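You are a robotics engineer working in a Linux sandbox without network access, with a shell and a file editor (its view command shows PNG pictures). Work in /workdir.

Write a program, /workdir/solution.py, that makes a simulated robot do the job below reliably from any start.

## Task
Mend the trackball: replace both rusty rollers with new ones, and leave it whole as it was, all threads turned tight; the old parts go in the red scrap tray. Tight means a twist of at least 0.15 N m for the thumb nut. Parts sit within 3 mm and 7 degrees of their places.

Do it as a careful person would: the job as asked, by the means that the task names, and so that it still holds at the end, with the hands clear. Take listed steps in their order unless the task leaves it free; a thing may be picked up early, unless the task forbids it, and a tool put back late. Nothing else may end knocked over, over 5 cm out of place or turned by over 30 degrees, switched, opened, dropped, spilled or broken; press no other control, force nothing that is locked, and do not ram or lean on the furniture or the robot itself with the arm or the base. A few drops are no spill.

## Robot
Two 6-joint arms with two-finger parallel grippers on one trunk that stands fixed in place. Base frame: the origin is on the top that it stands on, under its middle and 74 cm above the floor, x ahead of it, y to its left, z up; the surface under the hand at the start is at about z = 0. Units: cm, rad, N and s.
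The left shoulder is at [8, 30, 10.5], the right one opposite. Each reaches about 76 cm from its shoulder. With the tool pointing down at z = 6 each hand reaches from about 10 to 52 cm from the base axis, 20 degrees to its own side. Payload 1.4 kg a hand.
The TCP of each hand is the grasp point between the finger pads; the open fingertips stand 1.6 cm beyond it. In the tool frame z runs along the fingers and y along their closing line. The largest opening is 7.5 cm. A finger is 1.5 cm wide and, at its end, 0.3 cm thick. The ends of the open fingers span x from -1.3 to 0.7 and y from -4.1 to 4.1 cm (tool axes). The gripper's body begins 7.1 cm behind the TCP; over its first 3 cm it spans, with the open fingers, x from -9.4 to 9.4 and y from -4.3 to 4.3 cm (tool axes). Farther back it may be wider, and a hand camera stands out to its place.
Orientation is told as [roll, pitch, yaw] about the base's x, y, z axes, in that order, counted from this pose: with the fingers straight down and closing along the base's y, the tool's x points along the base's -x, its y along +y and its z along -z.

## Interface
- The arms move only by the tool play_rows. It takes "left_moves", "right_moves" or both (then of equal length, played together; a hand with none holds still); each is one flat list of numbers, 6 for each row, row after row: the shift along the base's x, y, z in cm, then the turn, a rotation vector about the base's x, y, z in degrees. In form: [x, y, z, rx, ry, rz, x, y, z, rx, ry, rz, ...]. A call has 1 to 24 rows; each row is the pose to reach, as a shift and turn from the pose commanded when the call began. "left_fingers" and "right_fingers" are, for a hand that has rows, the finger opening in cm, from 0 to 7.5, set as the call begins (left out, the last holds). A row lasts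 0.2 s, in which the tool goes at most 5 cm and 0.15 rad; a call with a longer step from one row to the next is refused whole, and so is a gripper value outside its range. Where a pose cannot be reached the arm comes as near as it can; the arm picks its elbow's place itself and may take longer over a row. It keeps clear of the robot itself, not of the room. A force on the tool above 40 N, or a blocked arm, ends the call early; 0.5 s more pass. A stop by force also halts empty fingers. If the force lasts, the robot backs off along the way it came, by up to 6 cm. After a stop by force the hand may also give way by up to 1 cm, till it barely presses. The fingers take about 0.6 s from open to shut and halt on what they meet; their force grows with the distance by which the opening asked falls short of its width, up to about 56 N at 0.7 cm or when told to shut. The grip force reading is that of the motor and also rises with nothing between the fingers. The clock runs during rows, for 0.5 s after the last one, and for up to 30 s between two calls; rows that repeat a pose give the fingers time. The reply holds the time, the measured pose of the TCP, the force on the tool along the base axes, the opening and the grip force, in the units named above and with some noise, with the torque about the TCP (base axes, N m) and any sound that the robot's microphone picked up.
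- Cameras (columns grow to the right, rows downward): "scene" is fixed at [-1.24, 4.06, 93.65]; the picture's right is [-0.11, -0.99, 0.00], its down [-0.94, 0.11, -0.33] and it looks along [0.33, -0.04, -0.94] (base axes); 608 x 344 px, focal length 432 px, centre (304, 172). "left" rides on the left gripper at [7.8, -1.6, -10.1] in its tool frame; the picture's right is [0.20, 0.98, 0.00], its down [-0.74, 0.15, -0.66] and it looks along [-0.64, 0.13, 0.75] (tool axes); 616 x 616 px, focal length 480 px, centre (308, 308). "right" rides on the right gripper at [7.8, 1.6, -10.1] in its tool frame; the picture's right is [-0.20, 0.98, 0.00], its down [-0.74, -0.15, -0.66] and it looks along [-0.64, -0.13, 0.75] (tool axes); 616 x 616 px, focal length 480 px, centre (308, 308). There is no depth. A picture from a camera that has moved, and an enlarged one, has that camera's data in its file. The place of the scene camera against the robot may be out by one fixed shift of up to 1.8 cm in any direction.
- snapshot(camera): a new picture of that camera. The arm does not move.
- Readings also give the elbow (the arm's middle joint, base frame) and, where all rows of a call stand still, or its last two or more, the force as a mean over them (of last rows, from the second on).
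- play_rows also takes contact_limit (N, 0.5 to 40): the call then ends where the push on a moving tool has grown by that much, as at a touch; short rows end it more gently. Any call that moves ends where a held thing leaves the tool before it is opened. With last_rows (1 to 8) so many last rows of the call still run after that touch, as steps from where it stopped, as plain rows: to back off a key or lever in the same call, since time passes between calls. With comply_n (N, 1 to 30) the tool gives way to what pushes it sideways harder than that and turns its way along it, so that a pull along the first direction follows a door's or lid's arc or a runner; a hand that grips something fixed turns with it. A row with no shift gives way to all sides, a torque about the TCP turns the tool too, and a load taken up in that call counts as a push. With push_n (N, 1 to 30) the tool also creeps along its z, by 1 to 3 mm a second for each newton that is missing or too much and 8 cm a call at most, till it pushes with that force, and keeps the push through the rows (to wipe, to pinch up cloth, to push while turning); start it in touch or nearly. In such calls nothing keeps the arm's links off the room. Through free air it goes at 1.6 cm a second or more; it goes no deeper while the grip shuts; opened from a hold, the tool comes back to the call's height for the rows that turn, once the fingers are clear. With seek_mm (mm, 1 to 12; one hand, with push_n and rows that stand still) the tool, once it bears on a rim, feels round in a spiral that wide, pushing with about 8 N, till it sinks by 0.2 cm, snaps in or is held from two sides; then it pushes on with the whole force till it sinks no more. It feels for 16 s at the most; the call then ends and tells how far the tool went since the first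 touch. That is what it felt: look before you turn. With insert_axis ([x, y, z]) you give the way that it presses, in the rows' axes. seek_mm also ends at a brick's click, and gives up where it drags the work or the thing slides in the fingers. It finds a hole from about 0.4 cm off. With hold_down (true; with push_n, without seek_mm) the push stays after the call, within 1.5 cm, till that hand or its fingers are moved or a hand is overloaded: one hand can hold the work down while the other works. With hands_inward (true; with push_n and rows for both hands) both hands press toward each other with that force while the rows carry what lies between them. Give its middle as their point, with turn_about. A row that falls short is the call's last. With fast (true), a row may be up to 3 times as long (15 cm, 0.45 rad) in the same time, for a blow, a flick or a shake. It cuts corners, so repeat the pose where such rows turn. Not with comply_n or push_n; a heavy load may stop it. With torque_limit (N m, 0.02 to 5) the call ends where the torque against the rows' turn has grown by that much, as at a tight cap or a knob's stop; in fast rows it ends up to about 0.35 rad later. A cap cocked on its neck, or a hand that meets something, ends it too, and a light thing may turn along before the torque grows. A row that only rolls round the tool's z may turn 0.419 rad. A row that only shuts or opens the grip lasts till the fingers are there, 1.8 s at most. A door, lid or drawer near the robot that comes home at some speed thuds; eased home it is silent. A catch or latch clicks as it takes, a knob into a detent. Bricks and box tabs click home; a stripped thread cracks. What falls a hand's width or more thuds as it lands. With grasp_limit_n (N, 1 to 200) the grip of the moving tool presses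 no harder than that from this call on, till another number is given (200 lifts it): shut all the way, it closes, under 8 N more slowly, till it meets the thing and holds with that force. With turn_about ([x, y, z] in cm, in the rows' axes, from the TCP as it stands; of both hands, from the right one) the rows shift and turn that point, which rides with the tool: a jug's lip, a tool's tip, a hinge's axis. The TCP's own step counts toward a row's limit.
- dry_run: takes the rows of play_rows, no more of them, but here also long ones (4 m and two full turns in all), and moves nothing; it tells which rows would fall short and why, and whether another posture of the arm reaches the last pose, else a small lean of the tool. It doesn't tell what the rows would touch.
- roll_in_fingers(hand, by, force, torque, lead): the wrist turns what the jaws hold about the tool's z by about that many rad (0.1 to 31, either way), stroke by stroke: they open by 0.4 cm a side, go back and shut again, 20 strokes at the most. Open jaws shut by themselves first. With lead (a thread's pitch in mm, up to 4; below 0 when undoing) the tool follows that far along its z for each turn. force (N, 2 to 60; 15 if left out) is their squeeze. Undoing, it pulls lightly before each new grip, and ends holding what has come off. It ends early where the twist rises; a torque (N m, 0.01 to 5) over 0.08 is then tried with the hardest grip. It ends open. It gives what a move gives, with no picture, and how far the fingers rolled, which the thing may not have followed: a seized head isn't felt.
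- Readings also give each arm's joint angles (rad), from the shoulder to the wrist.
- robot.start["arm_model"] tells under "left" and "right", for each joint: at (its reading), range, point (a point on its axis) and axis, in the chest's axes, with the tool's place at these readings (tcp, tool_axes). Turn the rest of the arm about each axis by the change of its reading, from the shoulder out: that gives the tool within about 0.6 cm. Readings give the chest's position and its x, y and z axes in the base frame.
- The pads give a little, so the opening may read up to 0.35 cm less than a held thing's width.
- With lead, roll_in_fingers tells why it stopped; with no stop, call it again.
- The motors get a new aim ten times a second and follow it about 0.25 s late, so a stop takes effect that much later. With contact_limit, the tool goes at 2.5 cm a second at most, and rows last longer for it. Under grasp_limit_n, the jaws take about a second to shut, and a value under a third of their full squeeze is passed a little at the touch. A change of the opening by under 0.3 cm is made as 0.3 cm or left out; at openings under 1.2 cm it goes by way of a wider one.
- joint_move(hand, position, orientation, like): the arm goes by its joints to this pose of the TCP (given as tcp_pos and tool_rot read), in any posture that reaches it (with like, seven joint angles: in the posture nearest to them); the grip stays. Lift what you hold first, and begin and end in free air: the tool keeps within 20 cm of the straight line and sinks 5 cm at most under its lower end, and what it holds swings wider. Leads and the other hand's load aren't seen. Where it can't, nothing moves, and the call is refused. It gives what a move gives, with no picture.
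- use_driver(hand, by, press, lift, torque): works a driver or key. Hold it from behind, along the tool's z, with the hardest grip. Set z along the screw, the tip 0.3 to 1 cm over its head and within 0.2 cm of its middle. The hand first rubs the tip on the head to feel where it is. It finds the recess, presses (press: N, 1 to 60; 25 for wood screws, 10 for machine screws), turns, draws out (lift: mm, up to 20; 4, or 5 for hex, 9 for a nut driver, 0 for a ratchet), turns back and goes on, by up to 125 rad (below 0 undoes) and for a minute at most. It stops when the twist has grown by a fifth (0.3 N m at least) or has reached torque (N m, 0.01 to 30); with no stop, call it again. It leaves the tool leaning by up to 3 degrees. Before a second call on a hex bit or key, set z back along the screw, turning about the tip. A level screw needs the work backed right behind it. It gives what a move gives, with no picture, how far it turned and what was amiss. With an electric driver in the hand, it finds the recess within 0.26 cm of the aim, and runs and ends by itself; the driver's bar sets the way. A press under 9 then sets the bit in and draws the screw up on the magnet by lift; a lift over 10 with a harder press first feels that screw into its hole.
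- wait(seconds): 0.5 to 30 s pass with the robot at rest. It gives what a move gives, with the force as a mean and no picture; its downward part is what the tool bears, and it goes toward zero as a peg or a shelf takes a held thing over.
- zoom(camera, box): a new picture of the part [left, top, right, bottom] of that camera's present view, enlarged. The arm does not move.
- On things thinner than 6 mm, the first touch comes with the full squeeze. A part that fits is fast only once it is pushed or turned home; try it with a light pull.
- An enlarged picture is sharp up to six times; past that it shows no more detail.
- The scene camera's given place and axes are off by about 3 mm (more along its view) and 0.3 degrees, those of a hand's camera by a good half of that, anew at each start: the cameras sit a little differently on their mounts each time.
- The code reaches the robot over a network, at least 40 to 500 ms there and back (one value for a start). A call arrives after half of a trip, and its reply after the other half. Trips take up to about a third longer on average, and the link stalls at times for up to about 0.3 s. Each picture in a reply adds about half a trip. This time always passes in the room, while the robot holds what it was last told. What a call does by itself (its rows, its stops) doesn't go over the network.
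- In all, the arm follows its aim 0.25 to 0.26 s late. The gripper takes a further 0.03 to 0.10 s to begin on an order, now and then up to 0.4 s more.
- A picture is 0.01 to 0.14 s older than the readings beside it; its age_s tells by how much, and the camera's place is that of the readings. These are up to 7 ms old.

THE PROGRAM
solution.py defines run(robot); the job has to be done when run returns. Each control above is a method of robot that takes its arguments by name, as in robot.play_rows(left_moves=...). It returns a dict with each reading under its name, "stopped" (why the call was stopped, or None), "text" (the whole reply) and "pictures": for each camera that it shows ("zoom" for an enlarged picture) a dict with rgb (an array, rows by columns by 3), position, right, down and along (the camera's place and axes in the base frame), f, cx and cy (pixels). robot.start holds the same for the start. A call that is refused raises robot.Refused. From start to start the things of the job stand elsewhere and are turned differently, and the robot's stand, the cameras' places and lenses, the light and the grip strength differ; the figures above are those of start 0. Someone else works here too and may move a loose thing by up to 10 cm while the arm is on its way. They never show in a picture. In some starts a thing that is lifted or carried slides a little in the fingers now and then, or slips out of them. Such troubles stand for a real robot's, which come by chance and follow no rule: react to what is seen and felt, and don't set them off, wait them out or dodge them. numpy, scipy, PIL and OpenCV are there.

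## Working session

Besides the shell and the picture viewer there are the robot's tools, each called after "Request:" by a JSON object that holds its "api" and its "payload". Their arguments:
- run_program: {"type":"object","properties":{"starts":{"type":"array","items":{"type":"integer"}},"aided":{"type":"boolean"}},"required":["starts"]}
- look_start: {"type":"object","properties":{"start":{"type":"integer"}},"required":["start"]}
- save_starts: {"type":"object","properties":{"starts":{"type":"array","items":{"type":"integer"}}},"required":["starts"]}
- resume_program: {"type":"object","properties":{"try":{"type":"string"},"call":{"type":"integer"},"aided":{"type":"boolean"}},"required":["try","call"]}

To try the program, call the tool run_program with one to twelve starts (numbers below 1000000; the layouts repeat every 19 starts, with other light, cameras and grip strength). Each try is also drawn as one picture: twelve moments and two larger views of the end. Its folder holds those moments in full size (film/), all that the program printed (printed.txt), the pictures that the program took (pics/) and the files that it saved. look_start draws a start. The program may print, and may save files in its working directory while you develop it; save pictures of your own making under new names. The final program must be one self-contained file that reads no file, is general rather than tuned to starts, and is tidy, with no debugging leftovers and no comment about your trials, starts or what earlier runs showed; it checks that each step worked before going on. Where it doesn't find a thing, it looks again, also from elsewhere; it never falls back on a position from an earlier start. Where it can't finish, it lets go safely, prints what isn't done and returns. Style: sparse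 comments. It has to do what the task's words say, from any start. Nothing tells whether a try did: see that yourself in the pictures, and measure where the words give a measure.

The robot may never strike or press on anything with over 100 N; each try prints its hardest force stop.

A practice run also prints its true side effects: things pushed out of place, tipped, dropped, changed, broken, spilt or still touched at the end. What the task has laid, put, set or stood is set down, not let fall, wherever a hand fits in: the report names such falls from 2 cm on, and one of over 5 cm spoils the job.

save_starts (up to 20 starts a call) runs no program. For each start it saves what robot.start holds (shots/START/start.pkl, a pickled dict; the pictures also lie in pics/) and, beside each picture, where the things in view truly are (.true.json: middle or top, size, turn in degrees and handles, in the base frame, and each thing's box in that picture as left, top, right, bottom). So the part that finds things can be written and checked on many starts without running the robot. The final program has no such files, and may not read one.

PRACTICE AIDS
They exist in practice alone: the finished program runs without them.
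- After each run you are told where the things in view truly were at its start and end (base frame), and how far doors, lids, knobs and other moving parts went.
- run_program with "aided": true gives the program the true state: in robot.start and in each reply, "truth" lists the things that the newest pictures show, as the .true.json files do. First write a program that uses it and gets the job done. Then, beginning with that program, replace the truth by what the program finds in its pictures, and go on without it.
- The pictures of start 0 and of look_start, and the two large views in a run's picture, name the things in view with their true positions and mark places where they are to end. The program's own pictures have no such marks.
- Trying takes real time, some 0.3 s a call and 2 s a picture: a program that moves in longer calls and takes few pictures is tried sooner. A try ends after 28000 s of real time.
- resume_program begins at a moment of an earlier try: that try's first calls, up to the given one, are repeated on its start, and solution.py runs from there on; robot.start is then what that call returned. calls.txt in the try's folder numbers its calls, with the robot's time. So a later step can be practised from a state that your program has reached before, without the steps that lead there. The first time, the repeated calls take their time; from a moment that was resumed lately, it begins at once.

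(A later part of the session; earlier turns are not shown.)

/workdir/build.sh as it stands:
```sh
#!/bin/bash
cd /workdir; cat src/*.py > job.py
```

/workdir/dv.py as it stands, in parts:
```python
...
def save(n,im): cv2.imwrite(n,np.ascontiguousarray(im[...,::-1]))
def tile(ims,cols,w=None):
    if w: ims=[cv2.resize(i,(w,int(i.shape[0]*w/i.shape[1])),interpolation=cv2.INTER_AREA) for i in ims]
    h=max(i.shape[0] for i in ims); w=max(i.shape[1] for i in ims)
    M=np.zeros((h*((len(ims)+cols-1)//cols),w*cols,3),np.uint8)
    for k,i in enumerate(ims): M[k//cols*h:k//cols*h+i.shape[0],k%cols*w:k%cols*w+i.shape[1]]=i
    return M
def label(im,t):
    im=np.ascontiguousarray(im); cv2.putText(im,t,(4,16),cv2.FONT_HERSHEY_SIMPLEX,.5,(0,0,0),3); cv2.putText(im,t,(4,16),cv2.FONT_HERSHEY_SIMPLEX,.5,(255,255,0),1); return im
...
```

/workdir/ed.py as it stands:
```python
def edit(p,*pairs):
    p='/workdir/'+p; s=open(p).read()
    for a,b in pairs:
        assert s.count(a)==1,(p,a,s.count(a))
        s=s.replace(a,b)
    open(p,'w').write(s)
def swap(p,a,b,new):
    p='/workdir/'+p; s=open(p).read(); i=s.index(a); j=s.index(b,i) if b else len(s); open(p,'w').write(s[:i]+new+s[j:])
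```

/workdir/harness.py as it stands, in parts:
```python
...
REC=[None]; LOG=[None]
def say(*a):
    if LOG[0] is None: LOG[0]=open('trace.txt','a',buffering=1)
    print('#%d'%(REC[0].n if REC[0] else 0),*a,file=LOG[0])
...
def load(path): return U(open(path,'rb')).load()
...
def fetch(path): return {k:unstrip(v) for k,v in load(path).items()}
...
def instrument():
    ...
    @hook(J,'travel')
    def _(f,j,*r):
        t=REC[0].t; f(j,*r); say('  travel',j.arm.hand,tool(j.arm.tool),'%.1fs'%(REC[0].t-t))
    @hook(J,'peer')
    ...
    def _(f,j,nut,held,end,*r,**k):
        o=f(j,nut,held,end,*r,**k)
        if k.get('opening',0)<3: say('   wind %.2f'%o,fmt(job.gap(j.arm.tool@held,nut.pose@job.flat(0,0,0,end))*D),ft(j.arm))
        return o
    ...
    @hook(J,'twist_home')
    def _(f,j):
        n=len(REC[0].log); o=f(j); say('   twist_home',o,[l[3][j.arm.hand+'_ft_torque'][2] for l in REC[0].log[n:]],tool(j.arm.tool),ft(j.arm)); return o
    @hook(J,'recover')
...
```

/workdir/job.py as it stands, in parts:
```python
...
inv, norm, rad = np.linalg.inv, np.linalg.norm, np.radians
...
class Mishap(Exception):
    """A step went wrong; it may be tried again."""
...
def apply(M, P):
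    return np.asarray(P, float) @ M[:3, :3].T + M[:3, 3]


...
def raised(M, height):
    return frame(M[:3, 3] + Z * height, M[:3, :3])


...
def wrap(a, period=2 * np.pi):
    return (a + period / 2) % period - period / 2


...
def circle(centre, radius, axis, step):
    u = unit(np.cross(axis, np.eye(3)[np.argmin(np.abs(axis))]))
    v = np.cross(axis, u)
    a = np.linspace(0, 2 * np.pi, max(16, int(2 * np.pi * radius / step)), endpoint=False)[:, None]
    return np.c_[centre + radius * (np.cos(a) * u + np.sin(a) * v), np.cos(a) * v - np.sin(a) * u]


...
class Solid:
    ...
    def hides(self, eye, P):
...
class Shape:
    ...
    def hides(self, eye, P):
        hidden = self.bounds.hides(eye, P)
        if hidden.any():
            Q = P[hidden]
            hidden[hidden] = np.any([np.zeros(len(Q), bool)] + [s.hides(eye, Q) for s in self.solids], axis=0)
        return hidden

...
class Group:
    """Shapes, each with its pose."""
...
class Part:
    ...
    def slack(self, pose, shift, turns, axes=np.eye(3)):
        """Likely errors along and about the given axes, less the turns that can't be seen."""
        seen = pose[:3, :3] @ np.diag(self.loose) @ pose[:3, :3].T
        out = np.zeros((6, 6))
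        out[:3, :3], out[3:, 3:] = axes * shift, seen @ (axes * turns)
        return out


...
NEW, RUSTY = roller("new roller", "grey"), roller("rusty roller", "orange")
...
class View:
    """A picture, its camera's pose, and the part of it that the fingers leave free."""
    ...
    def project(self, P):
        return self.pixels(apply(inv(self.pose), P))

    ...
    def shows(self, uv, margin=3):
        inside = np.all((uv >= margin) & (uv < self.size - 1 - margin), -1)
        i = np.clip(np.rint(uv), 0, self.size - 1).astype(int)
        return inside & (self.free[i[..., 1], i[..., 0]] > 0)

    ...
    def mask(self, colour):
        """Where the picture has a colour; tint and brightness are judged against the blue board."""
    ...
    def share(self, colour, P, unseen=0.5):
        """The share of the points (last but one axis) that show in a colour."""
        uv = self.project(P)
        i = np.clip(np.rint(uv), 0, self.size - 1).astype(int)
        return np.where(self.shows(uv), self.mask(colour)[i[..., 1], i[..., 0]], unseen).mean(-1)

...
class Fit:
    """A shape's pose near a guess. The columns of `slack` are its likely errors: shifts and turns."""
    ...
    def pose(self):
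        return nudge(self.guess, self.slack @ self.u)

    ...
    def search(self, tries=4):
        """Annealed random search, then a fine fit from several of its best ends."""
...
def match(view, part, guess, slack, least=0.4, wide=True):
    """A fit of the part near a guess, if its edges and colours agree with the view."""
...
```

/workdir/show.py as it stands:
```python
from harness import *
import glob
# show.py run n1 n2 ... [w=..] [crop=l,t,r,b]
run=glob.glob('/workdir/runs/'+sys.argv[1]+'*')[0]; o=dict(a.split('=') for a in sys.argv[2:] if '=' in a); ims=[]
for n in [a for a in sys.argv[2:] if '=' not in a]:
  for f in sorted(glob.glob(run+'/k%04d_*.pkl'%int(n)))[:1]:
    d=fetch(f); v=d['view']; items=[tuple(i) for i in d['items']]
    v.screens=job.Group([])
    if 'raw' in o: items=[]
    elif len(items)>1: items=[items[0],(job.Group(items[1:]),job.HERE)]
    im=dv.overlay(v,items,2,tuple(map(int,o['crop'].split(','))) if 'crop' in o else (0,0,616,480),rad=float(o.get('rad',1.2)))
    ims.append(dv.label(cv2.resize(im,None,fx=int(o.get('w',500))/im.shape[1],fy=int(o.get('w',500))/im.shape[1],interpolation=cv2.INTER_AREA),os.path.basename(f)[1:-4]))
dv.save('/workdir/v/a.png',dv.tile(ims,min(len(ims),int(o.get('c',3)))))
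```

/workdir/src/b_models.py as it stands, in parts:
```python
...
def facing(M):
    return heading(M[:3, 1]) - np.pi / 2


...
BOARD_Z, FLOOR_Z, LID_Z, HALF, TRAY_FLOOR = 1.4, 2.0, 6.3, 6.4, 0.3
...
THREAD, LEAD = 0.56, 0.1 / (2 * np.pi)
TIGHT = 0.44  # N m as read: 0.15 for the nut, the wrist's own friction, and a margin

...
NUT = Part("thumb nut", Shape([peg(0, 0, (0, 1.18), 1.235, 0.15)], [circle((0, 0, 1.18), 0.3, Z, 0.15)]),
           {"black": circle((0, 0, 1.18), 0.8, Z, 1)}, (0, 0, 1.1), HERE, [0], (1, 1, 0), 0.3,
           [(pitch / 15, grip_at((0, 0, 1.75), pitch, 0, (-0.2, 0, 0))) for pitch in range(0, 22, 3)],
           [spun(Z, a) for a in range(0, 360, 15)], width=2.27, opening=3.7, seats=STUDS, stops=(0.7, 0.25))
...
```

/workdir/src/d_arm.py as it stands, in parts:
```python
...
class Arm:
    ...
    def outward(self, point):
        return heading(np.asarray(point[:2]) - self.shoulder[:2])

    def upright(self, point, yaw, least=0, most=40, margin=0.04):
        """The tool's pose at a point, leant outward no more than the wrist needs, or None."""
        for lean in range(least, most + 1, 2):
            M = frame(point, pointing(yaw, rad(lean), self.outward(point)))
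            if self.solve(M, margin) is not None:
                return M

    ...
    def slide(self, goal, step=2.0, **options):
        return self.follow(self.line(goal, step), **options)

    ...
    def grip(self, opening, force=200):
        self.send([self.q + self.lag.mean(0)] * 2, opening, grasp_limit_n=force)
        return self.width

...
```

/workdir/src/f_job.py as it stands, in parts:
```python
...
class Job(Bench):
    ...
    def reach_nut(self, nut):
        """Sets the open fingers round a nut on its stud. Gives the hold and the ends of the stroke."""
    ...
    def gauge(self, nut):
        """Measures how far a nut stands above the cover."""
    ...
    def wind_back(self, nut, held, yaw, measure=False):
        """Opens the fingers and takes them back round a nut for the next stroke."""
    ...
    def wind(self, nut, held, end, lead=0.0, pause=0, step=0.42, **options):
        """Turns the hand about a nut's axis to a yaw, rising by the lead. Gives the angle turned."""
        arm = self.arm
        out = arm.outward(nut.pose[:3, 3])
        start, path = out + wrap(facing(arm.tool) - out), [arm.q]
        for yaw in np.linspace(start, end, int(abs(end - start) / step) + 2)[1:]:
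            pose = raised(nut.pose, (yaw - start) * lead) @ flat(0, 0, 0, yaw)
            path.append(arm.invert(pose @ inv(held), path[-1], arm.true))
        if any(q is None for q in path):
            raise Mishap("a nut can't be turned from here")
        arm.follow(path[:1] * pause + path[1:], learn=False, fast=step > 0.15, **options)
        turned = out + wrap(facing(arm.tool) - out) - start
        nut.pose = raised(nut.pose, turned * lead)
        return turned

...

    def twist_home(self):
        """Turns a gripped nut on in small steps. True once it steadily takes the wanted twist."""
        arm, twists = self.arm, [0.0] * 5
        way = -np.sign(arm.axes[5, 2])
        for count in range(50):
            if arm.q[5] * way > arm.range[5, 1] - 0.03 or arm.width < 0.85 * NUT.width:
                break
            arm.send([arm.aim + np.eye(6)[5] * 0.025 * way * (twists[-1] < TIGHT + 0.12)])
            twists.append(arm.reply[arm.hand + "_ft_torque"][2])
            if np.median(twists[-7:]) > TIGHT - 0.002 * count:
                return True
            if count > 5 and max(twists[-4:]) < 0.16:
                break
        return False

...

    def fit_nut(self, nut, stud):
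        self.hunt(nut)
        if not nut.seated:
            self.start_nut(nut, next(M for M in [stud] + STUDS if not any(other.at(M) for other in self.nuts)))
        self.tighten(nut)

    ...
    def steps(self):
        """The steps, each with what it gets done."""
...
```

```bash
cd /workdir; for s in 42 43; do grep -E "CREEP|!!" runs/025_start$s/trace.txt | cut -c1-200; echo; done
```

```text
#34 CREEP +1 twist -0 nut -90..-46 tool 45 w2.32 Fz1: 21 16 13 9 9 3 4 7 12 6
#55 CREEP -1 twist 51 nut -46..-116 tool -70 w2.26 Fz1: 7 7 6 4 7 10 9 20 17 29 31 45 40 47 52 59
#73 CREEP +1 twist -18 nut -116..-54 tool 72 w2.16 Fz1: 17 23 49 50 42 31 35 24 18 11 10 11 10 10 10 7
#98 CREEP -1 twist 62 nut -54..-117 tool -74 w2.17 Fz1: 9 7 10 10 9 9 20 9 16 22 26 40 38 44 47 51 59
#117 CREEP +1 twist -12 nut -117..-42 tool 77 w2.17 Fz1: 41 50 42 41 31 29 18 16 11 7 13 10 5 4 9 5 7
#143 CREEP -1 twist 74 nut -41..-115 tool -83 w2.17 Fz-0: 7 7 6 8 9 8 12 14 12 11 17 24 27 31 35 39 44 51 63
#164 CREEP +1 twist -9 nut -115..-30 tool 87 w2.16 Fz2: 39 41 37 37 23 22 21 11 9 8 6 6 2 4 10 6 9 6 6
#194 CREEP -1 twist -1 nut -30..-125 tool -108 w2.17 Fz2: 9 12 6 11 7 5 3 9 7 6 12 16 20 21 13 29 17 17 13 29 25 28 23 40
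#220 CREEP +1 twist -108 nut -125..-16 tool 110 w2.16 Fz2: 21 21 24 19 25 16 13 9 11 13 10 10 11 5 9 6 5 8 8 6 7 8 11 8
#249 CREEP -1 twist 51 nut -16..-116 tool -106 w2.17 Fz-0: 10 10 7 8 5 7 10 11 6 7 6 8 11 9 17 17 24 23 29 34 42 48 54 54
#275 CREEP +1 twist -55 nut -116..-8 tool 109 w2.17 Fz-3: 45 42 50 39 30 26 21 16 11 14 8 5 10 10 6 7 7 4 8 7 11 9 11 8
#306 CREEP -1 twist 51 nut -8..-111 tool -102 w2.18 Fz4: 7 7 10 9 7 7 7 13 7 5 8 4 7 13 9 15 23 21 31 33 39 49 58
#331 CREEP +1 twist -51 nut -111..-8 tool 105 w2.17 Fz1: 35 37 35 31 27 19 18 15 7 9 4 9 7 7 6 10 5 4 7 4 9 9 9

#36 CREEP +1 twist 0 nut -90..-45 tool 45 w2.29 Fz0: 21 19 14 13 9 10 5 8 10 9
#59 CREEP -1 twist 52 nut -45..-110 tool -65 w2.33 Fz5: 7 7 14 11 9 7 12 15 18 23 30 38 49 50 56
#76 CREEP +1 twist -13 nut -110..-42 tool 68 w2.33 Fz2: 36 40 34 31 18 20 11 14 13 11 9 13 12 12 10
#100 CREEP -1 twist 64 nut -42..-111 tool -70 w2.33 Fz3: 8 8 10 11 12 11 11 13 18 26 23 34 38 52 47 56
#118 CREEP +1 twist -7 nut -111..-39 tool 73 w2.33 Fz3: 49 45 36 33 31 23 18 15 11 9 13 11 10 13 11 9
#141 CREEP -1 twist 75 nut -37..-115 tool -78 w2.29 Fz2: 11 8 10 7 7 7 6 10 13 20 20 26 28 36 45 53 49 62
#161 CREEP +1 twist -3 nut -116..-46 tool 82 w2.16 Fz1: 28 22 42 47 44 38 29 27 23 19 15 11 9 8 7 9 9 7
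#191 CREEP -1 twist 0 nut -46..-150 tool -108 w2.26 Fz2: 8 10 8 11 16 18 17 16 21 18 20 25 28 32 24 21 31 30 26 31 23 29 37 32
#217 CREEP +1 twist -108 nut -150..-48 tool 110 w2.33 Fz1: 59 69 87 83 80 77 63 61 64 56 50 39 46 37 26 20 18 16 11 8 12 11 10 11
#238 CREEP -1 twist 53 nut -50..-110 tool -61 w2.34 Fz2: 9 9 7 10 15 13 14 21 24 30 41 42 49 61
#254 CREEP +1 twist -8 nut -110..-48 tool 63 w2.34 Fz-0: 40 43 28 36 27 18 17 16 15 13 9 10 9 12
#277 CREEP -1 twist 53 nut -48..-112 tool -65 w2.34 Fz4: 7 9 9 12 9 13 12 24 20 27 34 39 44 47 57
#294 CREEP +1 twist -12 nut -112..-45 tool 68 w2.34 Fz4: 49 48 43 35 31 28 20 13 13 8 10 6 10 7 12
```

```bash
cd /workdir; python - <<'E'
from ed import *
swap('src/f_job.py','    def twist_home(self):','    def fit_nut(','''    def twist_home(self, nut, held, end):
        """Turns a gripped nut on in small steps. True once it steadily takes the wanted twist."""
        arm, twists = self.arm, [0.0, 0.0]
        for yaw in np.arange(arm.yaw_at(nut.pose) - 0.08, end, -0.08):
            self.wind(nut, held, yaw)
            twists.append(arm.reply[arm.hand + "_ft_torque"][2])
            if np.median(twists[-3:]) > np.interp(np.sum(np.greater(twists, 0.2)), (3, 13), TIGHT):
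                return True
            if len(twists) > 7 and max(twists[-4:]) < 0.14:
                break
        return False

    def tighten(self, nut):
        held, low, high = self.reach_nut(nut)
        arm = self.arm
        for _ in range(20):
            nut.pose = raised(nut.pose, max(LID_Z - nut.pose[2, 3], 0))
            if self.wind_back(nut, held, high) > 0.14 + (high - low) * LEAD:
                self.wind(nut, held, low, LEAD, 2, opening=2.0)
                continue
            arm.grip(0)
            self.wind(nut, held, low + 0.3, LEAD, step=0.08, torque_limit=0.12)
            if self.twist_home(nut, held, low):
                arm.grip(0)
                arm.grip(NUT.opening)
                arm.slide(raised(arm.tool, 2.5), 0.8)
                if self.gauge(nut) > 0.22:
                    raise Mishap("a nut jams above the cover")
                return
        raise Mishap("a nut does not run down its thread")

''')
edit('src/f_job.py',('''        out = arm.outward(nut.pose[:3, 3])
        start, path = out + wrap(facing(arm.tool) - out), [arm.q]
''','''        start, path = arm.yaw_at(nut.pose), [arm.q]
'''),('turned = out + wrap(facing(arm.tool) - out) - start','turned = arm.yaw_at(nut.pose) - start'))
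edit('src/d_arm.py',('''    def upright(self, point''','''    def yaw_at(self, place):
        """The way the hand faces, counted within half a turn of the way to a place."""
        out = self.outward(place[:3, 3])
        return out + wrap(facing(self.tool) - out)

    def upright(self, point'''))
edit('src/b_models.py',('TIGHT = 0.44  # N m as read: 0.15 for the nut, the wrist\'s own friction, and a margin','TIGHT = (0.42, 0.3)  # N m as read, at once or over a long turn: 0.15, the joints\' friction and a margin'))
edit('harness.py',("    def _(f,j):\n        n=len(REC[0].log); o=f(j);","    def _(f,j,*r):\n        n=len(REC[0].log); o=f(j,*r);"),("if k.get('opening',0)<3: say(","if (r or k) and k.get('opening',0)<3: say("))
E
./build.sh; t() { awk -v a=$2 -v b=$3 '{n=substr($1,2)+0} n>=a && n<=b' runs/$1/trace.txt | cut -c1-${4:-150}; }; t 021_start46 216 310 | grep -v "settle"
```

```text
#216   locate ball 0.78/1.00 [-0.01 -0.11 0.11 0.0 0.0 0.0] (9.00 14.00 4.66 y0) seated case - ar - ar 0.79/70[0.05 0.05 -0.08 0.1 0.0 0.0]
#216 CHECKPOINT 07 t=313
#216 STEP 7 scrapping the rusty rollers
#217   travel left (-6.17 25.28 15.25 y-1 l3) 4.0s
#218   travel right (-2.01 -2.12 16.03 y55 l14) 4.0s
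#219   peer ((0, 0), 0, 16) case 0.64/1195[1.89 -0.74 -0.62 -4.1 -1.3 4.0] ar 0.55/116[-0.00 -0.01 -0.01 0.1 -0.0 0.0]
#220   travel right (-1.75 -2.68 13.79 y102 l5) 3.7s
#221   peer ((0, 0), 0.8, 14) case 0.65/1285[0.12 0.14 0.02 0.2 -0.2 -0.1] ar 0.71/303[-0.04 0.01 -0.01 0.0 -0.1 0.1]
#222   travel right (-1.71 -2.41 13.92 y11 l6) 4.3s
#223   peer ((0, 0), -0.8, 14) case 0.62/1232[-0.03 0.10 0.01 0.0 -0.0 0.3] ar 0.70/75[0.01 0.01 0.00 0.0 0.1 -0.0]
#224   travel right (3.39 -0.57 9.13 y89 l10) 4.1s
#225   locate rusty roller 0.72/0.99 [-0.08 0.04 -0.05 0.2 -0.0 0.0] (3.35 0.00 3.60 y90) seated case 0.72/243[-0.01 0.02 -0.01 0.1 -0.0 0.1]
#231   locate rusty roller 0.72/1.00 [-0.08 0.04 -0.03 0.2 -0.0 0.0] (3.35 0.00 3.60 y90) seated case 0.71/240[0.04 0.00 -0.01 0.1 0.1 0.1]
#234   locate rusty roller 0.70/1.00 [-0.07 0.04 -0.03 0.2 -0.0 -0.1] (3.35 0.00 3.60 y90) seated case 0.70/233[0.03 0.00 -0.01 0.1 0.0 0.1]
#237    grip (0, 30) (3.42 -0.46 4.44 y90 l10) F[2.2, 2.3, 0.8] T[0.0, 0.04, 0.05] w1.31 g24
#240   load rusty roller 0.72/0.57 [-0.00 -0.14 -0.01 0.0 -0.2 0.2] (3.33 -0.01 6.03 y90) w1.31 case 0.62/735[0.01 0.05 0.02 0.1 -0.0 -0.0] ar 0.55/11
#242   travel right (4.00 -22.77 8.94 y27 l4) 7.1s
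#243   peer (array([  6.78, -21.35]), 0, 9) case - ar 0.72/93[-0.20 0.19 0.14 0.3 -0.2 0.2]
#244   locate scrap tray 0.65/0.81 [0.01 -0.04 0.09 0.4 0.8 -0.1] (6.78 -21.38 1.42 y101)  case - ar 0.73/94[0.00 0.01 0.00 -0.0 -0.0 0.0]
#245   travel right (7.69 -24.27 5.92 y11 l4) 3.4s
#246   load rusty roller 0.81/0.59 [0.00 0.02 0.01 0.0 -0.1 0.2] (8.07 -24.24 5.02 y11) w1.31 case - ar -
#248    grip (2.8,) (7.73 -24.30 3.59 y11 l4) F[-0.7, 0.0, 0.4] T[0.02, 0.03, 0.0] w2.81 g0
#250   spot rusty roller None 0.4s
#250   locate rusty roller None None (8.03 -24.20 2.72 y11)  case - ar -
#250 MISHAP Mishap: a rusty roller is not where it was
#250 RECOVER {'keep': True}
#251    grip (4.01,) (7.80 -24.34 5.97 y11 l4) F[-0.9, 0.9, -1.2] T[-0.01, -0.02, -0.04] w4.00 g0
#253   travel right (5.30 -25.47 13.09 y21 l4) 1.8s
#254   peer (array([  8.03, -24.2 ]), 0) case - ar 0.93/47[0.10 0.02 0.11 0.1 -0.3 -0.0]
#254   spot rusty roller None 0.6s
#255   travel right (5.22 -25.45 12.98 y96 l4) 4.4s
#256   peer (array([  8.03, -24.2 ]), 1.3) case 0.72/470[-0.11 0.03 0.00 0.0 0.1 0.0] ar 0.64/238[0.04 0.05 0.01 -0.0 -0.0 0.1]
#256   spot rusty roller None 1.9s
#257   travel right (5.25 -25.36 12.69 y-53 l4) 7.6s
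#258   peer (array([  8.03, -24.2 ]), -1.3) case - ar -
#258   spot rusty roller None 0.5s
#259   travel right (-6.40 -41.01 15.32 y5 l3) 4.5s
#265   spot rusty roller None 1.5s
#265   spot rusty roller None 1.3s
#265   spot rusty roller None 1.6s
#265   spot rusty roller None 1.3s
#265   spot rusty roller None 1.6s
#265   spot rusty roller None 1.3s
#266   travel right (-16.22 -28.19 13.12 y45 l4) 13.9s
#267   peer (array([-14., -26.]), 0) case 0.62/61[0.04 -0.08 -0.07 -0.1 0.0 -0.1] ar 0.70/373[0.03 -0.04 -0.14 0.1 -0.1 0.1]
#267   spot rusty roller None 1.3s
#268   travel right (-17.15 -12.82 13.04 y72 l4) 4.6s
#269   peer (array([-16., -10.]), 0) case 0.71/317[0.06 -0.06 -0.03 -0.1 -0.1 -0.1] ar 0.67/330[0.04 0.03 -0.02 -0.0 -0.0 0.0]
#269   spot rusty roller None 2.8s
#270   travel right (-2.06 -16.12 13.23 y44 l4) 5.9s
#271   peer (array([  0., -14.]), 0) case 0.68/471[-0.11 0.08 0.08 0.2 0.1 0.2] ar 0.72/276[0.07 0.04 -0.06 0.0 -0.0 0.2]
#271   spot rusty roller None 2.0s
#272   travel right (2.95 -28.97 12.90 y17 l4) 5.1s
#273   peer (array([  6., -28.]), 0) case - ar 0.79/67[-0.05 0.10 0.12 0.2 -0.2 0.1]
#273   spot rusty roller None 0.6s
#274   travel right (-6.27 -40.87 15.28 y5 l2) 3.4s
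#275   travel left (7.56 -2.16 13.14 y-38 l4) 3.4s
#276   peer (array([10., -4.]), 0) case 0.71/261[-0.04 0.12 0.05 0.1 0.0 -0.1] ar 0.76/47[-0.03 0.03 0.06 -0.0 -0.1 0.0]
#276   spot rusty roller None 0.2s
#277   travel left (-2.18 1.99 13.04 y-43 l4) 3.5s
#278   peer (array([0., 0.]), 0) case 0.64/995[0.06 0.05 0.04 0.0 -0.1 0.2] ar 0.69/156[-0.01 -0.00 0.01 0.1 -0.0 -0.0]
#278   spot rusty roller None 1.8s
#279   travel left (5.18 10.82 13.02 y-22 l4) 4.6s
#280   peer (array([ 8., 10.]), 0) case 0.65/397[-0.02 -0.17 0.03 -0.2 0.0 -0.2] ar 0.63/62[-0.02 0.00 0.04 0.1 -0.1 -0.1]
#280   spot rusty roller None 1.4s
#281   travel left (-6.77 13.36 13.00 y-27 l4) 4.5s
#282   peer (array([-4., 12.]), 0) case 0.67/312[0.02 0.00 0.05 -0.1 -0.1 0.1] ar 0.58/100[-0.01 0.01 0.01 0.0 0.0 -0.0]
#282   spot rusty roller None 1.4s
#283   travel left (-17.38 8.65 12.94 y-64 l4) 5.0s
#284   peer (array([-16.,   6.]), 0) case 0.86/172[0.04 0.03 0.03 -0.0 -0.1 0.1] ar 0.61/450[-0.06 -0.00 0.02 0.1 -0.0 0.1]
#284   spot rusty roller None 0.6s
#285   travel left (-15.12 23.69 12.87 y6 l4) 5.4s
#286   peer (array([-12.,  24.]), 0) case - ar 0.67/359[-0.07 -0.17 0.01 -0.2 -0.2 -0.2]
#286   spot rusty roller None 0.5s
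#287   travel left (1.06 25.66 12.81 y7 l4) 3.9s
#288   peer (array([ 4., 26.]), 0) case - ar 0.63/242[0.04 -0.11 0.05 -0.2 -0.2 -0.1]
#288   spot rusty roller None 1.4s
#289   travel left (-6.40 25.00 15.21 y-0 l3) 3.8s
#290 !! play_rows stopped in row 19 (right hand): the arm was blocked (forearm on something outside); the commanded pose is now the measured one the r
#290 MISHAP Mishap: the arm was stopped on its way
#290 RECOVER {'keep': True}
#291    grip (5.2,) (-15.12 -28.69 13.46 y115 l3) F[-0.5, -1.1, -0.8] T[-0.03, 0.0, 0.0] w5.20 g0
#293   travel right (5.23 -25.12 12.92 y21 l4) 5.5s
#294   peer (array([  8.03, -24.2 ]), 0) case - ar 0.93/44[0.08 0.05 0.03 0.0 -0.1 0.2]
#294   spot rusty roller None 0.6s
#295   travel right (5.18 -25.19 12.88 y96 l4) 4.3s
#296   peer (array([  8.03, -24.2 ]), 1.3) case 0.72/517[-0.06 0.03 0.01 0.1 0.0 -0.0] ar 0.65/233[-0.03 -0.04 0.06 -0.1 -0.1 -0.1]
#296   spot rusty roller None 1.8s
#297   travel right (5.38 -25.22 12.92 y-53 l4) 7.6s
#298   peer (array([  8.03, -24.2 ]), -1.3) case - ar 0.92/43[0.02 -0.03 0.05 -0.1 -0.1 0.1]
#298   spot rusty roller None 0.5s
#299   travel right (-6.21 -40.76 15.26 y5 l3) 4.5s
#305   spot rusty roller None 1.5s
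#305   spot rusty roller ('0.55/0.48', '(0.16 -4.82 2.40 y90)') 1.3s
#306   travel right (0.65 -4.41 7.90 y89 l7) 9.3s
#307   spot rusty roller None 2.8s
#307   locate rusty roller None None (0.16 -4.82 2.40 y90)  case 0.50/539[0.12 0.01 0.00 0.0 -0.2 -0.1] ar 0.49/60[-0.01 0.01 -0.00 -0.1 -0.1 -0.1]
#307 MISHAP Mishap: a rusty roller is not where it was
#307 RECOVER {'keep': False}
#308    grip (4.01,) (1.00 -4.22 8.07 y89 l7) F[-4.5, -6.7, -3.0] T[0.1, -0.05, 0.01] w4.00 g0
#310   travel right (-1.64 -7.20 12.75 y52 l3) 2.6s
```

```bash
cd /workdir; python show.py 021_start46 250 254 256 w=420 c=3 raw=1; cp v/a.png v/b.png; python show.py 021_start38 256 267 276 327 441 452 w=420 c=3;  python - <<'E'
import cv2,numpy as np
cv2.imwrite('/workdir/v/a.png',np.vstack([cv2.imread('/workdir/v/b.png'),cv2.imread('/workdir/v/a.png')]))
import pickle
L=pickle.load(open('/workdir/runs/021_start46/log.pkl','rb'))
for n,name,kw,r in L:
    if n in(290,): print(r['text'])
E
```

```text
time: 456.3
left_tcp_pos: [24.95, 32.91, 15.06]
left_tool_rot: [0.0, 0.0, 0.0]
left_wrist_force: [-0.1, -1.0, 0.0]
left_ft_torque: [0.01, -0.06, 0.01]
left_width: 7.02
left_gripper_force: 0.1
left_joint angles: [-0.124, -0.136, 0.0, 1.85, 1.428, 1.571, -0.124]
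left_elbow: [4.42, 29.81, 36.71]
right_tcp_pos: [15.21, -21.02, 13.27]
right_tool_rot: [-0.052, -0.07, 1.931]
right_wrist_force: [0.0, -1.0, -1.0]
right_ft_torque: [0.0, 0.02, 0.05]
right_width: 4.0
right_gripper_force: 0.1
right_joint angles: [1.016, -0.545, 0.0, 2.18, 1.422, 1.548, -0.911]
right_elbow: [-0.21, -39.88, 33.11]
right joints allow a turn about the tool's z of: [3.491, -1.047]
the right forearm leant on something, up to 18 N
chest position: [-0.0, -0.0, 10.5]
chest axes: [[1.0, 0.0, 0.0], [0.0, 1.0, 0.0], [0.0, 0.0, 1.0]]
stops so far: 1
stopped in row 19 (right hand): the arm was blocked (forearm on something outside); the commanded pose is now the measured one
```

View /workdir/v/a.png

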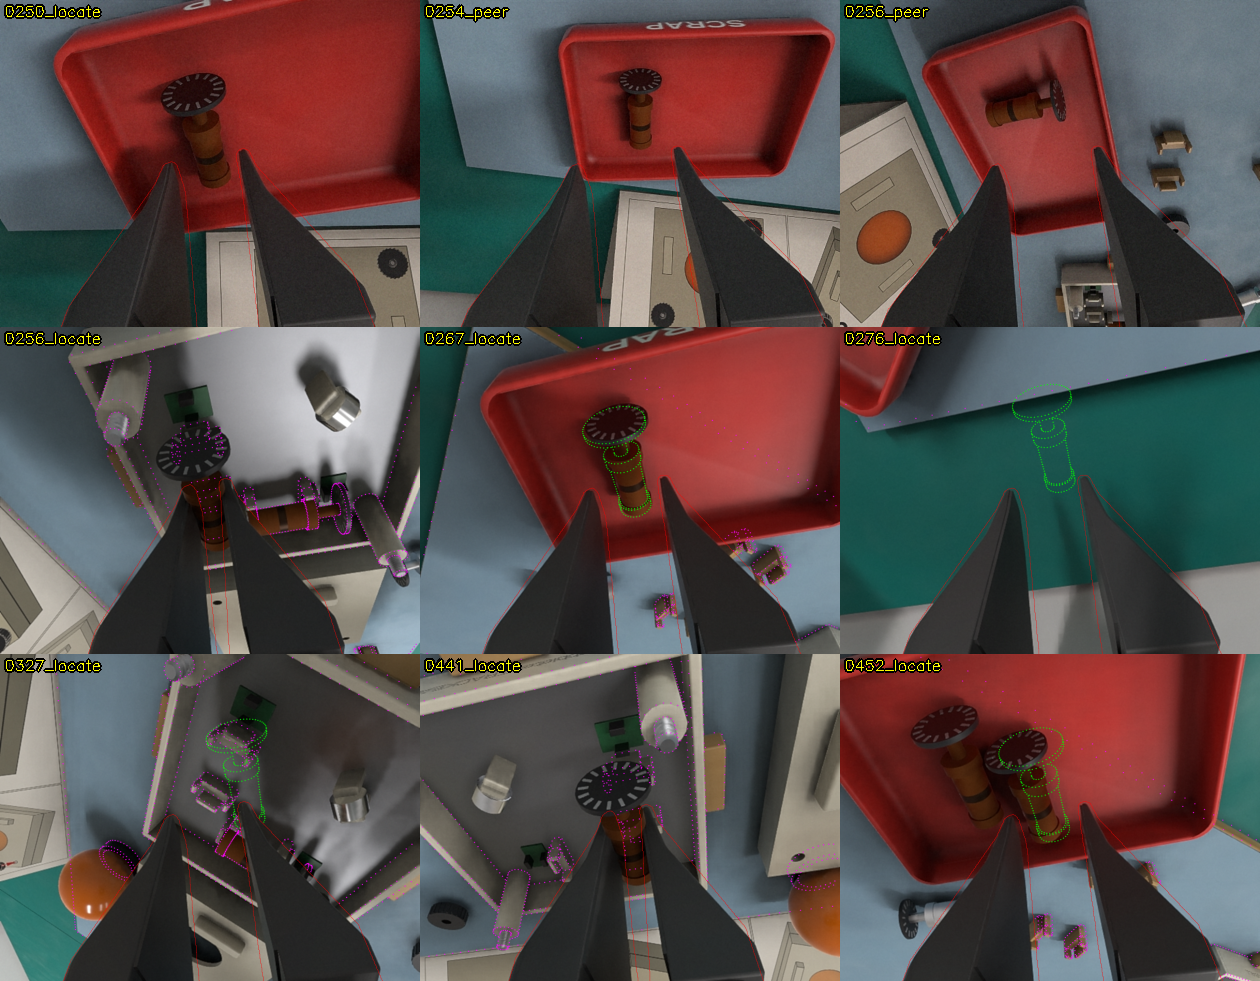

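```bash
cd /workdir; cat > t7.py <<'E'
from harness import *
from job import *
import glob
ims=[]
for s in (0,3,8,12,13,16,124,137,110):
    st=pickle.load(open('shots/%d/start.pkl'%s,'rb')); v=View(st['pictures']['scene']); im=v.rgb.copy()
    for y,c in ((-45,(255,0,0)),(-50,(255,255,0))):
        for u in v.project(np.array([(x,y,0) for x in range(-10,75,3)],float)): cv2.circle(im,tuple(np.rint(u).astype(int)),1,c,-1)
    for x,c in ((65,(255,0,0)),(70,(255,255,0))):
        for u in v.project(np.array([(x,y,0) for y in range(-45,60,3)],float)): cv2.circle(im,tuple(np.rint(u).astype(int)),1,c,-1)
    ims.append(dv.label(im,str(s)))
dv.save('v/a.png',dv.tile(ims,3,470))
E
python t7.py
```

```text
(no output)
```

View /workdir/v/a.png

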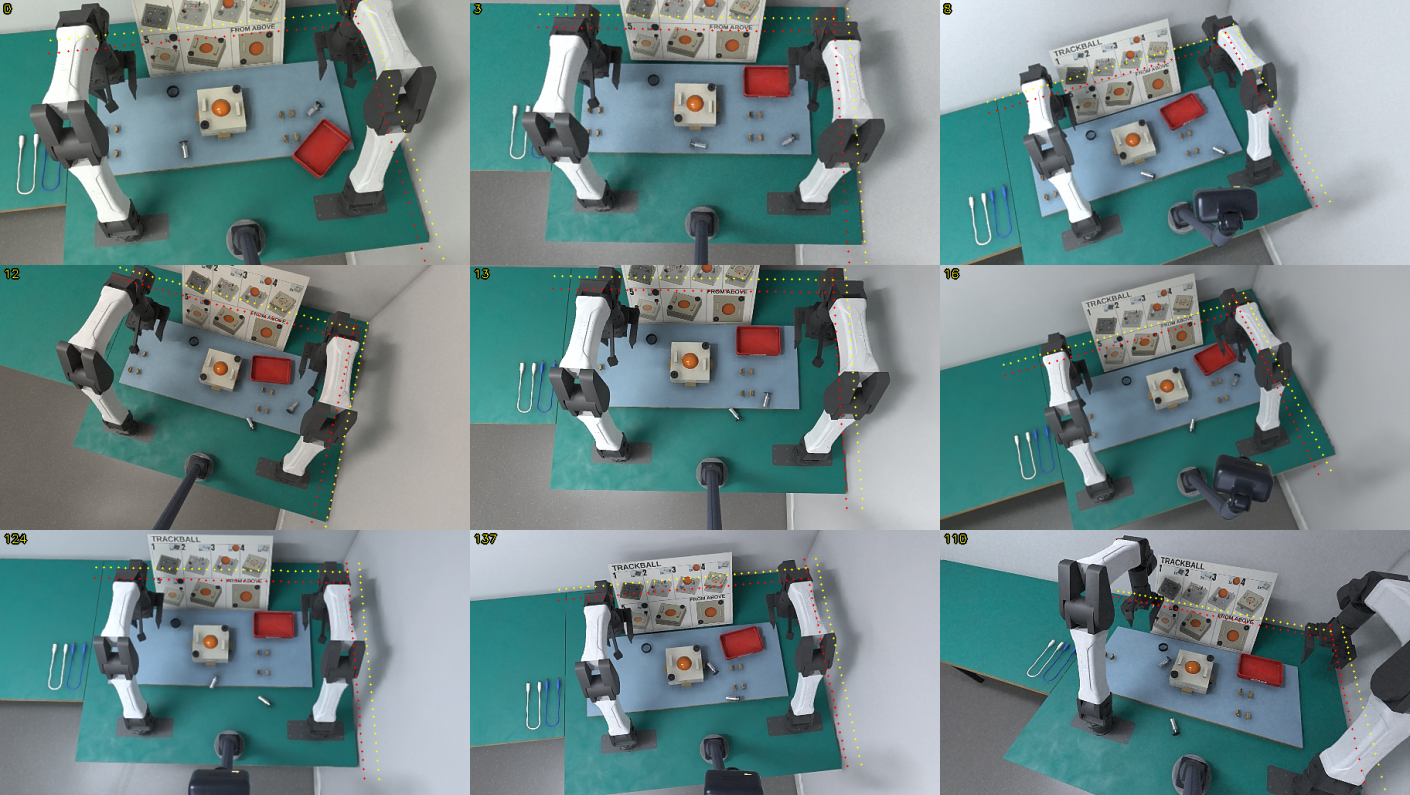

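```bash
cd /workdir; cat > t7.py <<'E'
from harness import *
from job import *
import glob,re
def stats(v,part,pose):
    out=[]
    lg=2*np.log(v.tone); r,g,b=np.moveaxis(lg,2,0)
    for c,P in part.paints.items():
        P=apply(pose,P[~part.shape.hides(apply(inv(pose),v.pose[:3,3]),P)]); uv=v.project(P); uv=uv[v.shows(uv)]
        if len(uv)<2: continue
        i=np.rint(uv).astype(int); L=lg[i[:,1],i[:,0]]; m=np.median(L,0)
        out.append('%s r%.2f b%.2f g%.2f s%.1f'%(c[:3],m[0]-m[1],m[2]-m[1],m[1],v.share(c,P)))
    return ' | '.join(out)
for run in sorted(glob.glob('runs/021*')):
    n=0
    for l in open(run+'/trace.txt'):
        m=re.match(r'#(\d+) +locate rusty',l)
        if not m or 'seated' in l: continue
        d=fetch(run+'/k%04d_locate.pkl'%int(m[1])); v=d['view']; guess=d['items'][0][1]
        if guess[1,3]>-8 or guess[1,3]<-35: continue
        v.screens=Group([])
        fit=Fit([v],RUSTY.shape,guess,RUSTY.slack(guess,(0.35,0.35,0.25),np.array([.2,.2,.3])/3)).search()
        red=v.mask('red'); lg=2*np.log(v.tone); T=np.median(lg[red],0)
        print(run[-2:],m[1],'OK' if 'None' not in l else '--','%.2f'%fit.quality,stats(v,RUSTY,fit.pose),'tray r%.2f b%.2f g%.2f'%(T[0]-T[1],T[2]-T[1],T[1]))
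        n+=1
        if n>3: break
E
python t7.py
```

```text
38 267 -- 0.76 bla r1.06 b-0.05 g2.64 s0.0 | ora r0.65 b-0.70 g3.72 s0.7 tray r0.96 b-0.06 g3.98
38 452 -- 0.75 bla r1.05 b-0.01 g2.71 s0.0 | ora r0.72 b-0.60 g3.60 s0.8 tray r1.09 b-0.08 g3.65
38 957 -- 0.71 bla r1.07 b-0.03 g2.48 s0.0 | ora r0.67 b-0.63 g3.65 s0.8 tray r1.00 b-0.07 g3.72
38 963 -- 0.22 bla r0.70 b-0.09 g3.72 s0.6 | ora r-0.83 b-0.07 g4.19 s0.0 tray r1.13 b-0.09 g3.36
39 267 OK 0.65 bla r0.68 b0.02 g2.95 s0.9 | ora r0.73 b-0.71 g3.57 s0.8 tray r1.14 b-0.07 g3.73
39 294 OK 0.62 bla r0.62 b0.05 g2.98 s0.8 | ora r0.79 b-0.56 g3.48 s0.8 tray r1.15 b-0.08 g3.56
39 789 OK 0.63 bla r0.67 b0.06 g2.89 s1.0 | ora r0.70 b-0.66 g3.80 s0.8 tray r1.11 b-0.06 g3.68
39 792 OK 0.62 bla r0.61 b0.03 g3.07 s1.0 | ora r0.68 b-0.67 g3.83 s0.8 tray r1.12 b-0.07 g3.72
40 293 OK 0.73 bla r0.59 b0.09 g3.24 s1.0 | ora r0.73 b-0.50 g3.75 s0.8 tray r1.09 b0.00 g3.96
40 316 OK 0.70 bla r0.58 b0.10 g3.22 s1.0 | ora r0.72 b-0.49 g3.73 s0.8 tray r1.10 b-0.00 g3.78
41 256 OK 0.70 bla r0.67 b0.04 g3.10 s0.9 | ora r0.79 b-0.61 g3.67 s0.8 tray r1.14 b-0.06 g3.89
41 285 OK 0.69 bla r0.63 b0.04 g3.26 s1.0 | ora r0.69 b-0.59 g3.87 s0.7 tray r1.16 b-0.07 g3.77
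41 836 OK 0.69 bla r0.60 b0.00 g3.09 s1.0 | ora r0.70 b-0.70 g3.90 s0.7 tray r1.12 b-0.06 g3.79
41 839 OK 0.68 bla r0.61 b0.04 g3.14 s1.0 | ora r0.72 b-0.62 g3.84 s0.8 tray r1.17 b-0.07 g3.72
42 258 -- 0.79 bla r0.81 b-0.01 g2.97 s0.4 | ora r0.71 b-0.74 g3.73 s0.8 tray r1.13 b-0.10 g3.93
42 323 -- 0.76 bla r0.79 b-0.01 g2.91 s0.4 | ora r0.74 b-0.71 g3.65 s0.8 tray r1.16 b-0.11 g3.61
43 255 OK 0.74 bla r0.62 b0.06 g3.07 s0.9 | ora r0.75 b-0.57 g3.59 s0.8 tray r1.06 b-0.05 g3.87
43 281 OK 0.72 bla r0.60 b0.05 g3.15 s1.0 | ora r0.64 b-0.51 g3.71 s0.7 tray r1.10 b-0.05 g3.68
43 703 OK 0.74 bla r0.57 b0.05 g3.06 s1.0 | ora r0.70 b-0.59 g3.82 s0.8 tray r1.08 b-0.05 g3.76
43 706 OK 0.73 bla r0.57 b0.05 g3.04 s1.0 | ora r0.63 b-0.64 g3.85 s0.7 tray r1.12 b-0.05 g3.68
46 250 -- 0.76 bla r0.94 b-0.01 g2.75 s0.1 | ora r0.80 b-0.72 g3.49 s0.9 tray r1.16 b-0.10 g3.76
47 253 OK 0.73 bla r0.64 b0.05 g3.01 s1.0 | ora r0.76 b-0.67 g3.52 s0.8 tray r1.13 b-0.05 g3.78
47 282 OK 0.69 bla r0.66 b0.05 g2.88 s0.9 | ora r0.68 b-0.60 g3.44 s0.7 tray r1.14 b-0.06 g3.43
```

```bash
cd /workdir; t() { awk -v a=$2 -v b=$3 '{n=substr($1,2)+0} n>=a && n<=b' runs/$1/trace.txt | cut -c1-${4:-150}; }; t 021_start40 3 59 | grep -v "None [0-9.]*s" | grep -v travel | tail -12;  t 021_start40 354 376 | grep -v "settle"; t 021_start47 3 9 | grep -v "None [0-9.]*s"; t 021_start47 325 345 | grep -v settle
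```

```text
#44   peer (array([ 4., 26.]), 0) case - ar 0.67/288[0.16 -0.12 0.04 -0.1 -0.3 -0.1]
#45   peer (array([-14., -26.]), 1.4) None
#45   peer (array([-16., -10.]), 1.4) None
#48   peer (array([  0., -14.]), 1.4) case 0.71/399[0.05 0.00 -0.03 0.0 0.0 -0.2] ar 0.64/452[0.00 -0.04 0.04 -0.0 -0.1 -0.0]
#50   peer (array([  6., -28.]), 1.4) case 0.58/142[-0.02 0.06 0.10 0.2 -0.1 0.1] ar 0.63/291[0.03 0.09 0.01 -0.1 -0.0 0.1]
#53   peer (array([10., -4.]), 1.4) case 0.70/280[0.02 0.18 0.00 0.2 0.0 0.2] ar 0.88/49[-0.03 -0.02 0.06 0.0 -0.2 -0.1]
#55   peer (array([0., 0.]), 1.4) case 0.66/547[0.10 0.10 -0.00 0.1 -0.1 0.2] ar 0.79/142[0.00 0.02 0.01 -0.1 0.0 0.0]
#57   peer (array([ 8., 10.]), 1.4) case - ar 0.72/155[-0.01 -0.16 0.06 -0.1 -0.1 -0.4]
#59   peer (array([-4., 12.]), 1.4) case 0.84/101[-0.00 0.02 -0.02 0.0 0.1 0.1] ar 0.69/362[0.03 0.00 0.04 0.0 -0.2 -0.0]
#59   spot new roller ('0.57/0.86', '(-1.74 33.36 2.90 y83)') 1.5s
#59 CHECKPOINT 03 t=142
#59 STEP 3 taking the nuts off
#354   locate new roller 0.73/1.00 [0.01 0.01 -0.01 0.0 -0.2 -0.1] (0.00 3.35 3.60 y0) seated case 0.73/240[0.00 -0.00 0.00 0.0 0.0 0.0]
#354 CHECKPOINT 10 t=534
#354 STEP 10 fitting the new rollers
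#355   travel left (-1.87 33.51 8.27 y85 l19) 6.1s
#356   spot new roller None 1.9s
#356   locate new roller None None (-1.74 33.36 2.90 y83)  case - ar 0.62/286[0.33 0.10 -0.02 0.1 -0.2 -0.1]
#356 MISHAP Mishap: a new roller is not where it was
#356 RECOVER {'keep': True}
#357    grip (4.01,) (-1.63 33.56 8.31 y85 l19) F[-0.8, -2.7, -1.8] T[0.03, -0.03, 0.04] w4.01 g0
#359   travel left (-4.40 32.09 13.05 y27 l4) 3.7s
#360   peer (array([-1.74, 33.36]), 0) case - ar 0.67/352[-0.11 0.00 0.04 0.0 -0.2 0.3]
#360   spot new roller None 1.9s
#361   travel left (-4.46 31.92 13.10 y101 l4) 5.6s
#362   peer (array([-1.74, 33.36]), 1.3) case - ar 0.62/403[0.09 -0.06 -0.02 -0.1 -0.0 -0.2]
#362   spot new roller None 1.8s
#364   travel left (-4.46 32.09 13.05 y-47 l4) 10.8s
#365   peer (array([-1.74, 33.36]), -1.3) case 0.62/173[0.05 -0.07 0.09 -0.2 -0.3 0.0] ar 0.71/383[-0.04 0.14 0.02 -0.1 0.0 0.0]
#365   spot new roller None 1.7s
#366   travel left (-6.18 25.54 15.23 y-4 l4) 4.8s
#372   spot new roller None 1.5s
#372   spot new roller None 1.7s
#372   spot new roller ('0.53/0.58', '(-4.42 4.77 3.05 y147)') 2.2s
#373   travel left (-6.62 6.87 9.89 y-43 l4) 10.3s
#374   peer (array([-4.42,  4.77]), 0, 10) case 0.71/753[0.04 -0.03 0.07 -0.1 -0.1 0.2] ar 0.66/157[-0.02 0.00 0.02 0.1 -0.0 0.0]
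#375   spot new roller None 2.4s
#375   locate new roller None None (-4.42 4.77 3.05 y147)  case 0.70/779[0.00 -0.01 0.01 0.0 0.0 0.0] ar 0.67/157[-0.01 -0.00 0.01 0.0 -0.0 0.0]
#375 MISHAP Mishap: a new roller is not where it was
#375 RECOVER {'keep': True}
#376    grip (5.21,) (-6.58 6.90 9.96 y-42 l4) F[1.1, -0.9, 0.7] T[0.0, -0.01, 0.02] w5.21 g0
#3 CHECKPOINT 02 t=5
#3 STEP 2 finding the tray and the new rollers
#9   spot new roller ('0.65/1.00', '(-6.62 -17.18 2.40 y47)') 1.6s
#9   spot scrap tray ('0.82/1.00', '(8.44 -22.83 2.05 y91)') 1.0s
#9   spot new roller ('0.61/0.90', '(-13.26 4.55 1.73 y17)') 1.9s
#9 CHECKPOINT 03 t=5
#9 STEP 3 taking the nuts off
#325   locate new roller 0.74/1.00 [0.03 0.04 -0.01 0.1 -0.0 -0.2] (3.35 0.00 3.60 y90) seated case 0.73/241[-0.01 -0.01 -0.00 -0.0 0.0 -0.0]
#325 CHECKPOINT 10 t=567
#325 STEP 10 fitting the new rollers
#326   travel right (-6.10 -41.10 15.29 y2 l2) 6.2s
#327   travel left (-15.05 7.04 10.03 y-55 l4) 4.3s
#328   peer (array([-13.26,   4.55]), 0, 10) case 0.71/314[0.02 0.05 0.03 -0.1 -0.1 -0.0] ar 0.59/195[-0.05 0.01 0.03 0.1 -0.0 0.1]
#329   spot new roller ('0.60/0.99', '(-13.35 4.31 2.03 y21)') 2.1s
#329   locate new roller 0.60/0.99 [-0.08 -0.24 0.29 -2.9 7.5 3.7] (-13.35 4.31 2.03 y21)  case 0.68/340[-0.00 0.00 0.00 0.0 -0.0 -0.0] ar 0.60/200[-0
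#329 MISHAP Mishap: no hand can get at a new roller
#329 RECOVER {'keep': True}
#331   travel left (-13.60 4.18 7.40 y21 l3) 4.0s
#332   spot new roller None 1.6s
#332   locate new roller None None (-13.35 4.31 2.03 y21)  case 0.60/338[0.02 -0.12 0.01 -0.1 0.0 -0.1] ar 0.73/94[-0.05 0.04 0.04 -0.0 0.0 -0.1]
#332 MISHAP Mishap: a new roller is not where it was
#332 RECOVER {'keep': True}
#333    grip (3.9699999999999998,) (-13.68 4.09 7.45 y20 l3) F[-2.6, 2.3, -1.6] T[-0.02, 0.0, -0.04] w3.96 g0
#335   travel left (-15.05 6.84 13.03 y-55 l4) 3.8s
#336   peer (array([-13.35,   4.31]), 0) case 0.82/258[0.03 0.14 0.05 -0.0 -0.1 0.1] ar 0.71/173[-0.02 0.00 0.01 0.0 -0.0 0.1]
#336   spot new roller ('0.62/0.96', '(-13.35 4.35 2.04 y21)') 2.2s
#337   travel left (-13.71 4.31 7.42 y21 l3) 7.1s
#338   spot new roller None 2.6s
#338   locate new roller None None (-13.35 4.35 2.04 y21)  case 0.68/321[0.02 -0.12 0.04 -0.2 -0.0 -0.2] ar 0.72/95[-0.02 0.02 0.02 0.0 0.0 -0.1]
#338 MISHAP Mishap: a new roller is not where it was
#338 RECOVER {'keep': False}
#339    grip (3.9699999999999998,) (-13.76 4.22 7.45 y20 l3) F[0.2, 0.1, -0.6] T[-0.03, -0.02, -0.03] w3.96 g0
#341   travel left (-15.16 6.85 13.04 y-55 l4) 3.7s
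#342   peer (array([-13.35,   4.35]), 0) case 0.82/254[0.03 0.08 0.03 0.0 -0.1 0.1] ar 0.71/177[-0.02 -0.01 0.00 0.0 -0.0 0.1]
#342   spot new roller ('0.62/0.97', '(-13.35 4.36 2.06 y21)') 2.2s
#343   travel left (-13.69 4.14 7.31 y21 l4) 7.0s
#344   spot new roller None 1.9s
#344   locate new roller None None (-13.35 4.36 2.06 y21)  case 0.62/338[0.01 -0.10 0.01 -0.1 0.0 -0.2] ar 0.74/94[-0.01 0.02 0.01 0.0 0.0 -0.1]
#344 MISHAP Mishap: a new roller is not where it was
#344 RECOVER {'keep': True}
#345    grip (3.9699999999999998,) (-13.74 4.04 7.31 y20 l4) F[-0.3, 0.0, -1.0] T[0.04, 0.02, 0.0] w3.96 g0
```

```bash
cd /workdir; python show.py 021_start47 329 332 336 w=420 c=3; cp v/a.png v/b.png; cat > t7.py <<'E'
from harness import *
import glob
ims=[]
for f in sorted(glob.glob('runs/021_start40/k0009_spot.pkl')): print(f)
for f in sorted(glob.glob('runs/021_start40/pics/00[4-9]_zoom.png')): ims.append(cv2.imread(f)[...,::-1])
ims=[cv2.resize(i,(420,int(420*i.shape[0]/i.shape[1])),interpolation=cv2.INTER_AREA)[:420] for i in ims]
b=cv2.imread('v/b.png')[...,::-1]
dv.save('v/a.png',np.vstack([b,dv.tile(ims,3)]))
E
python t7.py; ls runs/021_start40/pics | head -30
```

```text
runs/021_start40/k0009_spot.pkl
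000_left.json
000_left.png
000_right.json
000_right.png
000_scene.json
000_scene.png
003_scene.json
003_scene.png
004_zoom.json
004_zoom.png
005_zoom.json
005_zoom.png
006_zoom.json
006_zoom.png
007_zoom.json
007_zoom.png
008_zoom.json
008_zoom.png
009_zoom.json
009_zoom.png
012_right.json
012_right.png
014_right.json
014_right.png
017_right.json
017_right.png
019_right.json
019_right.png
022_right.json
022_right.png
```

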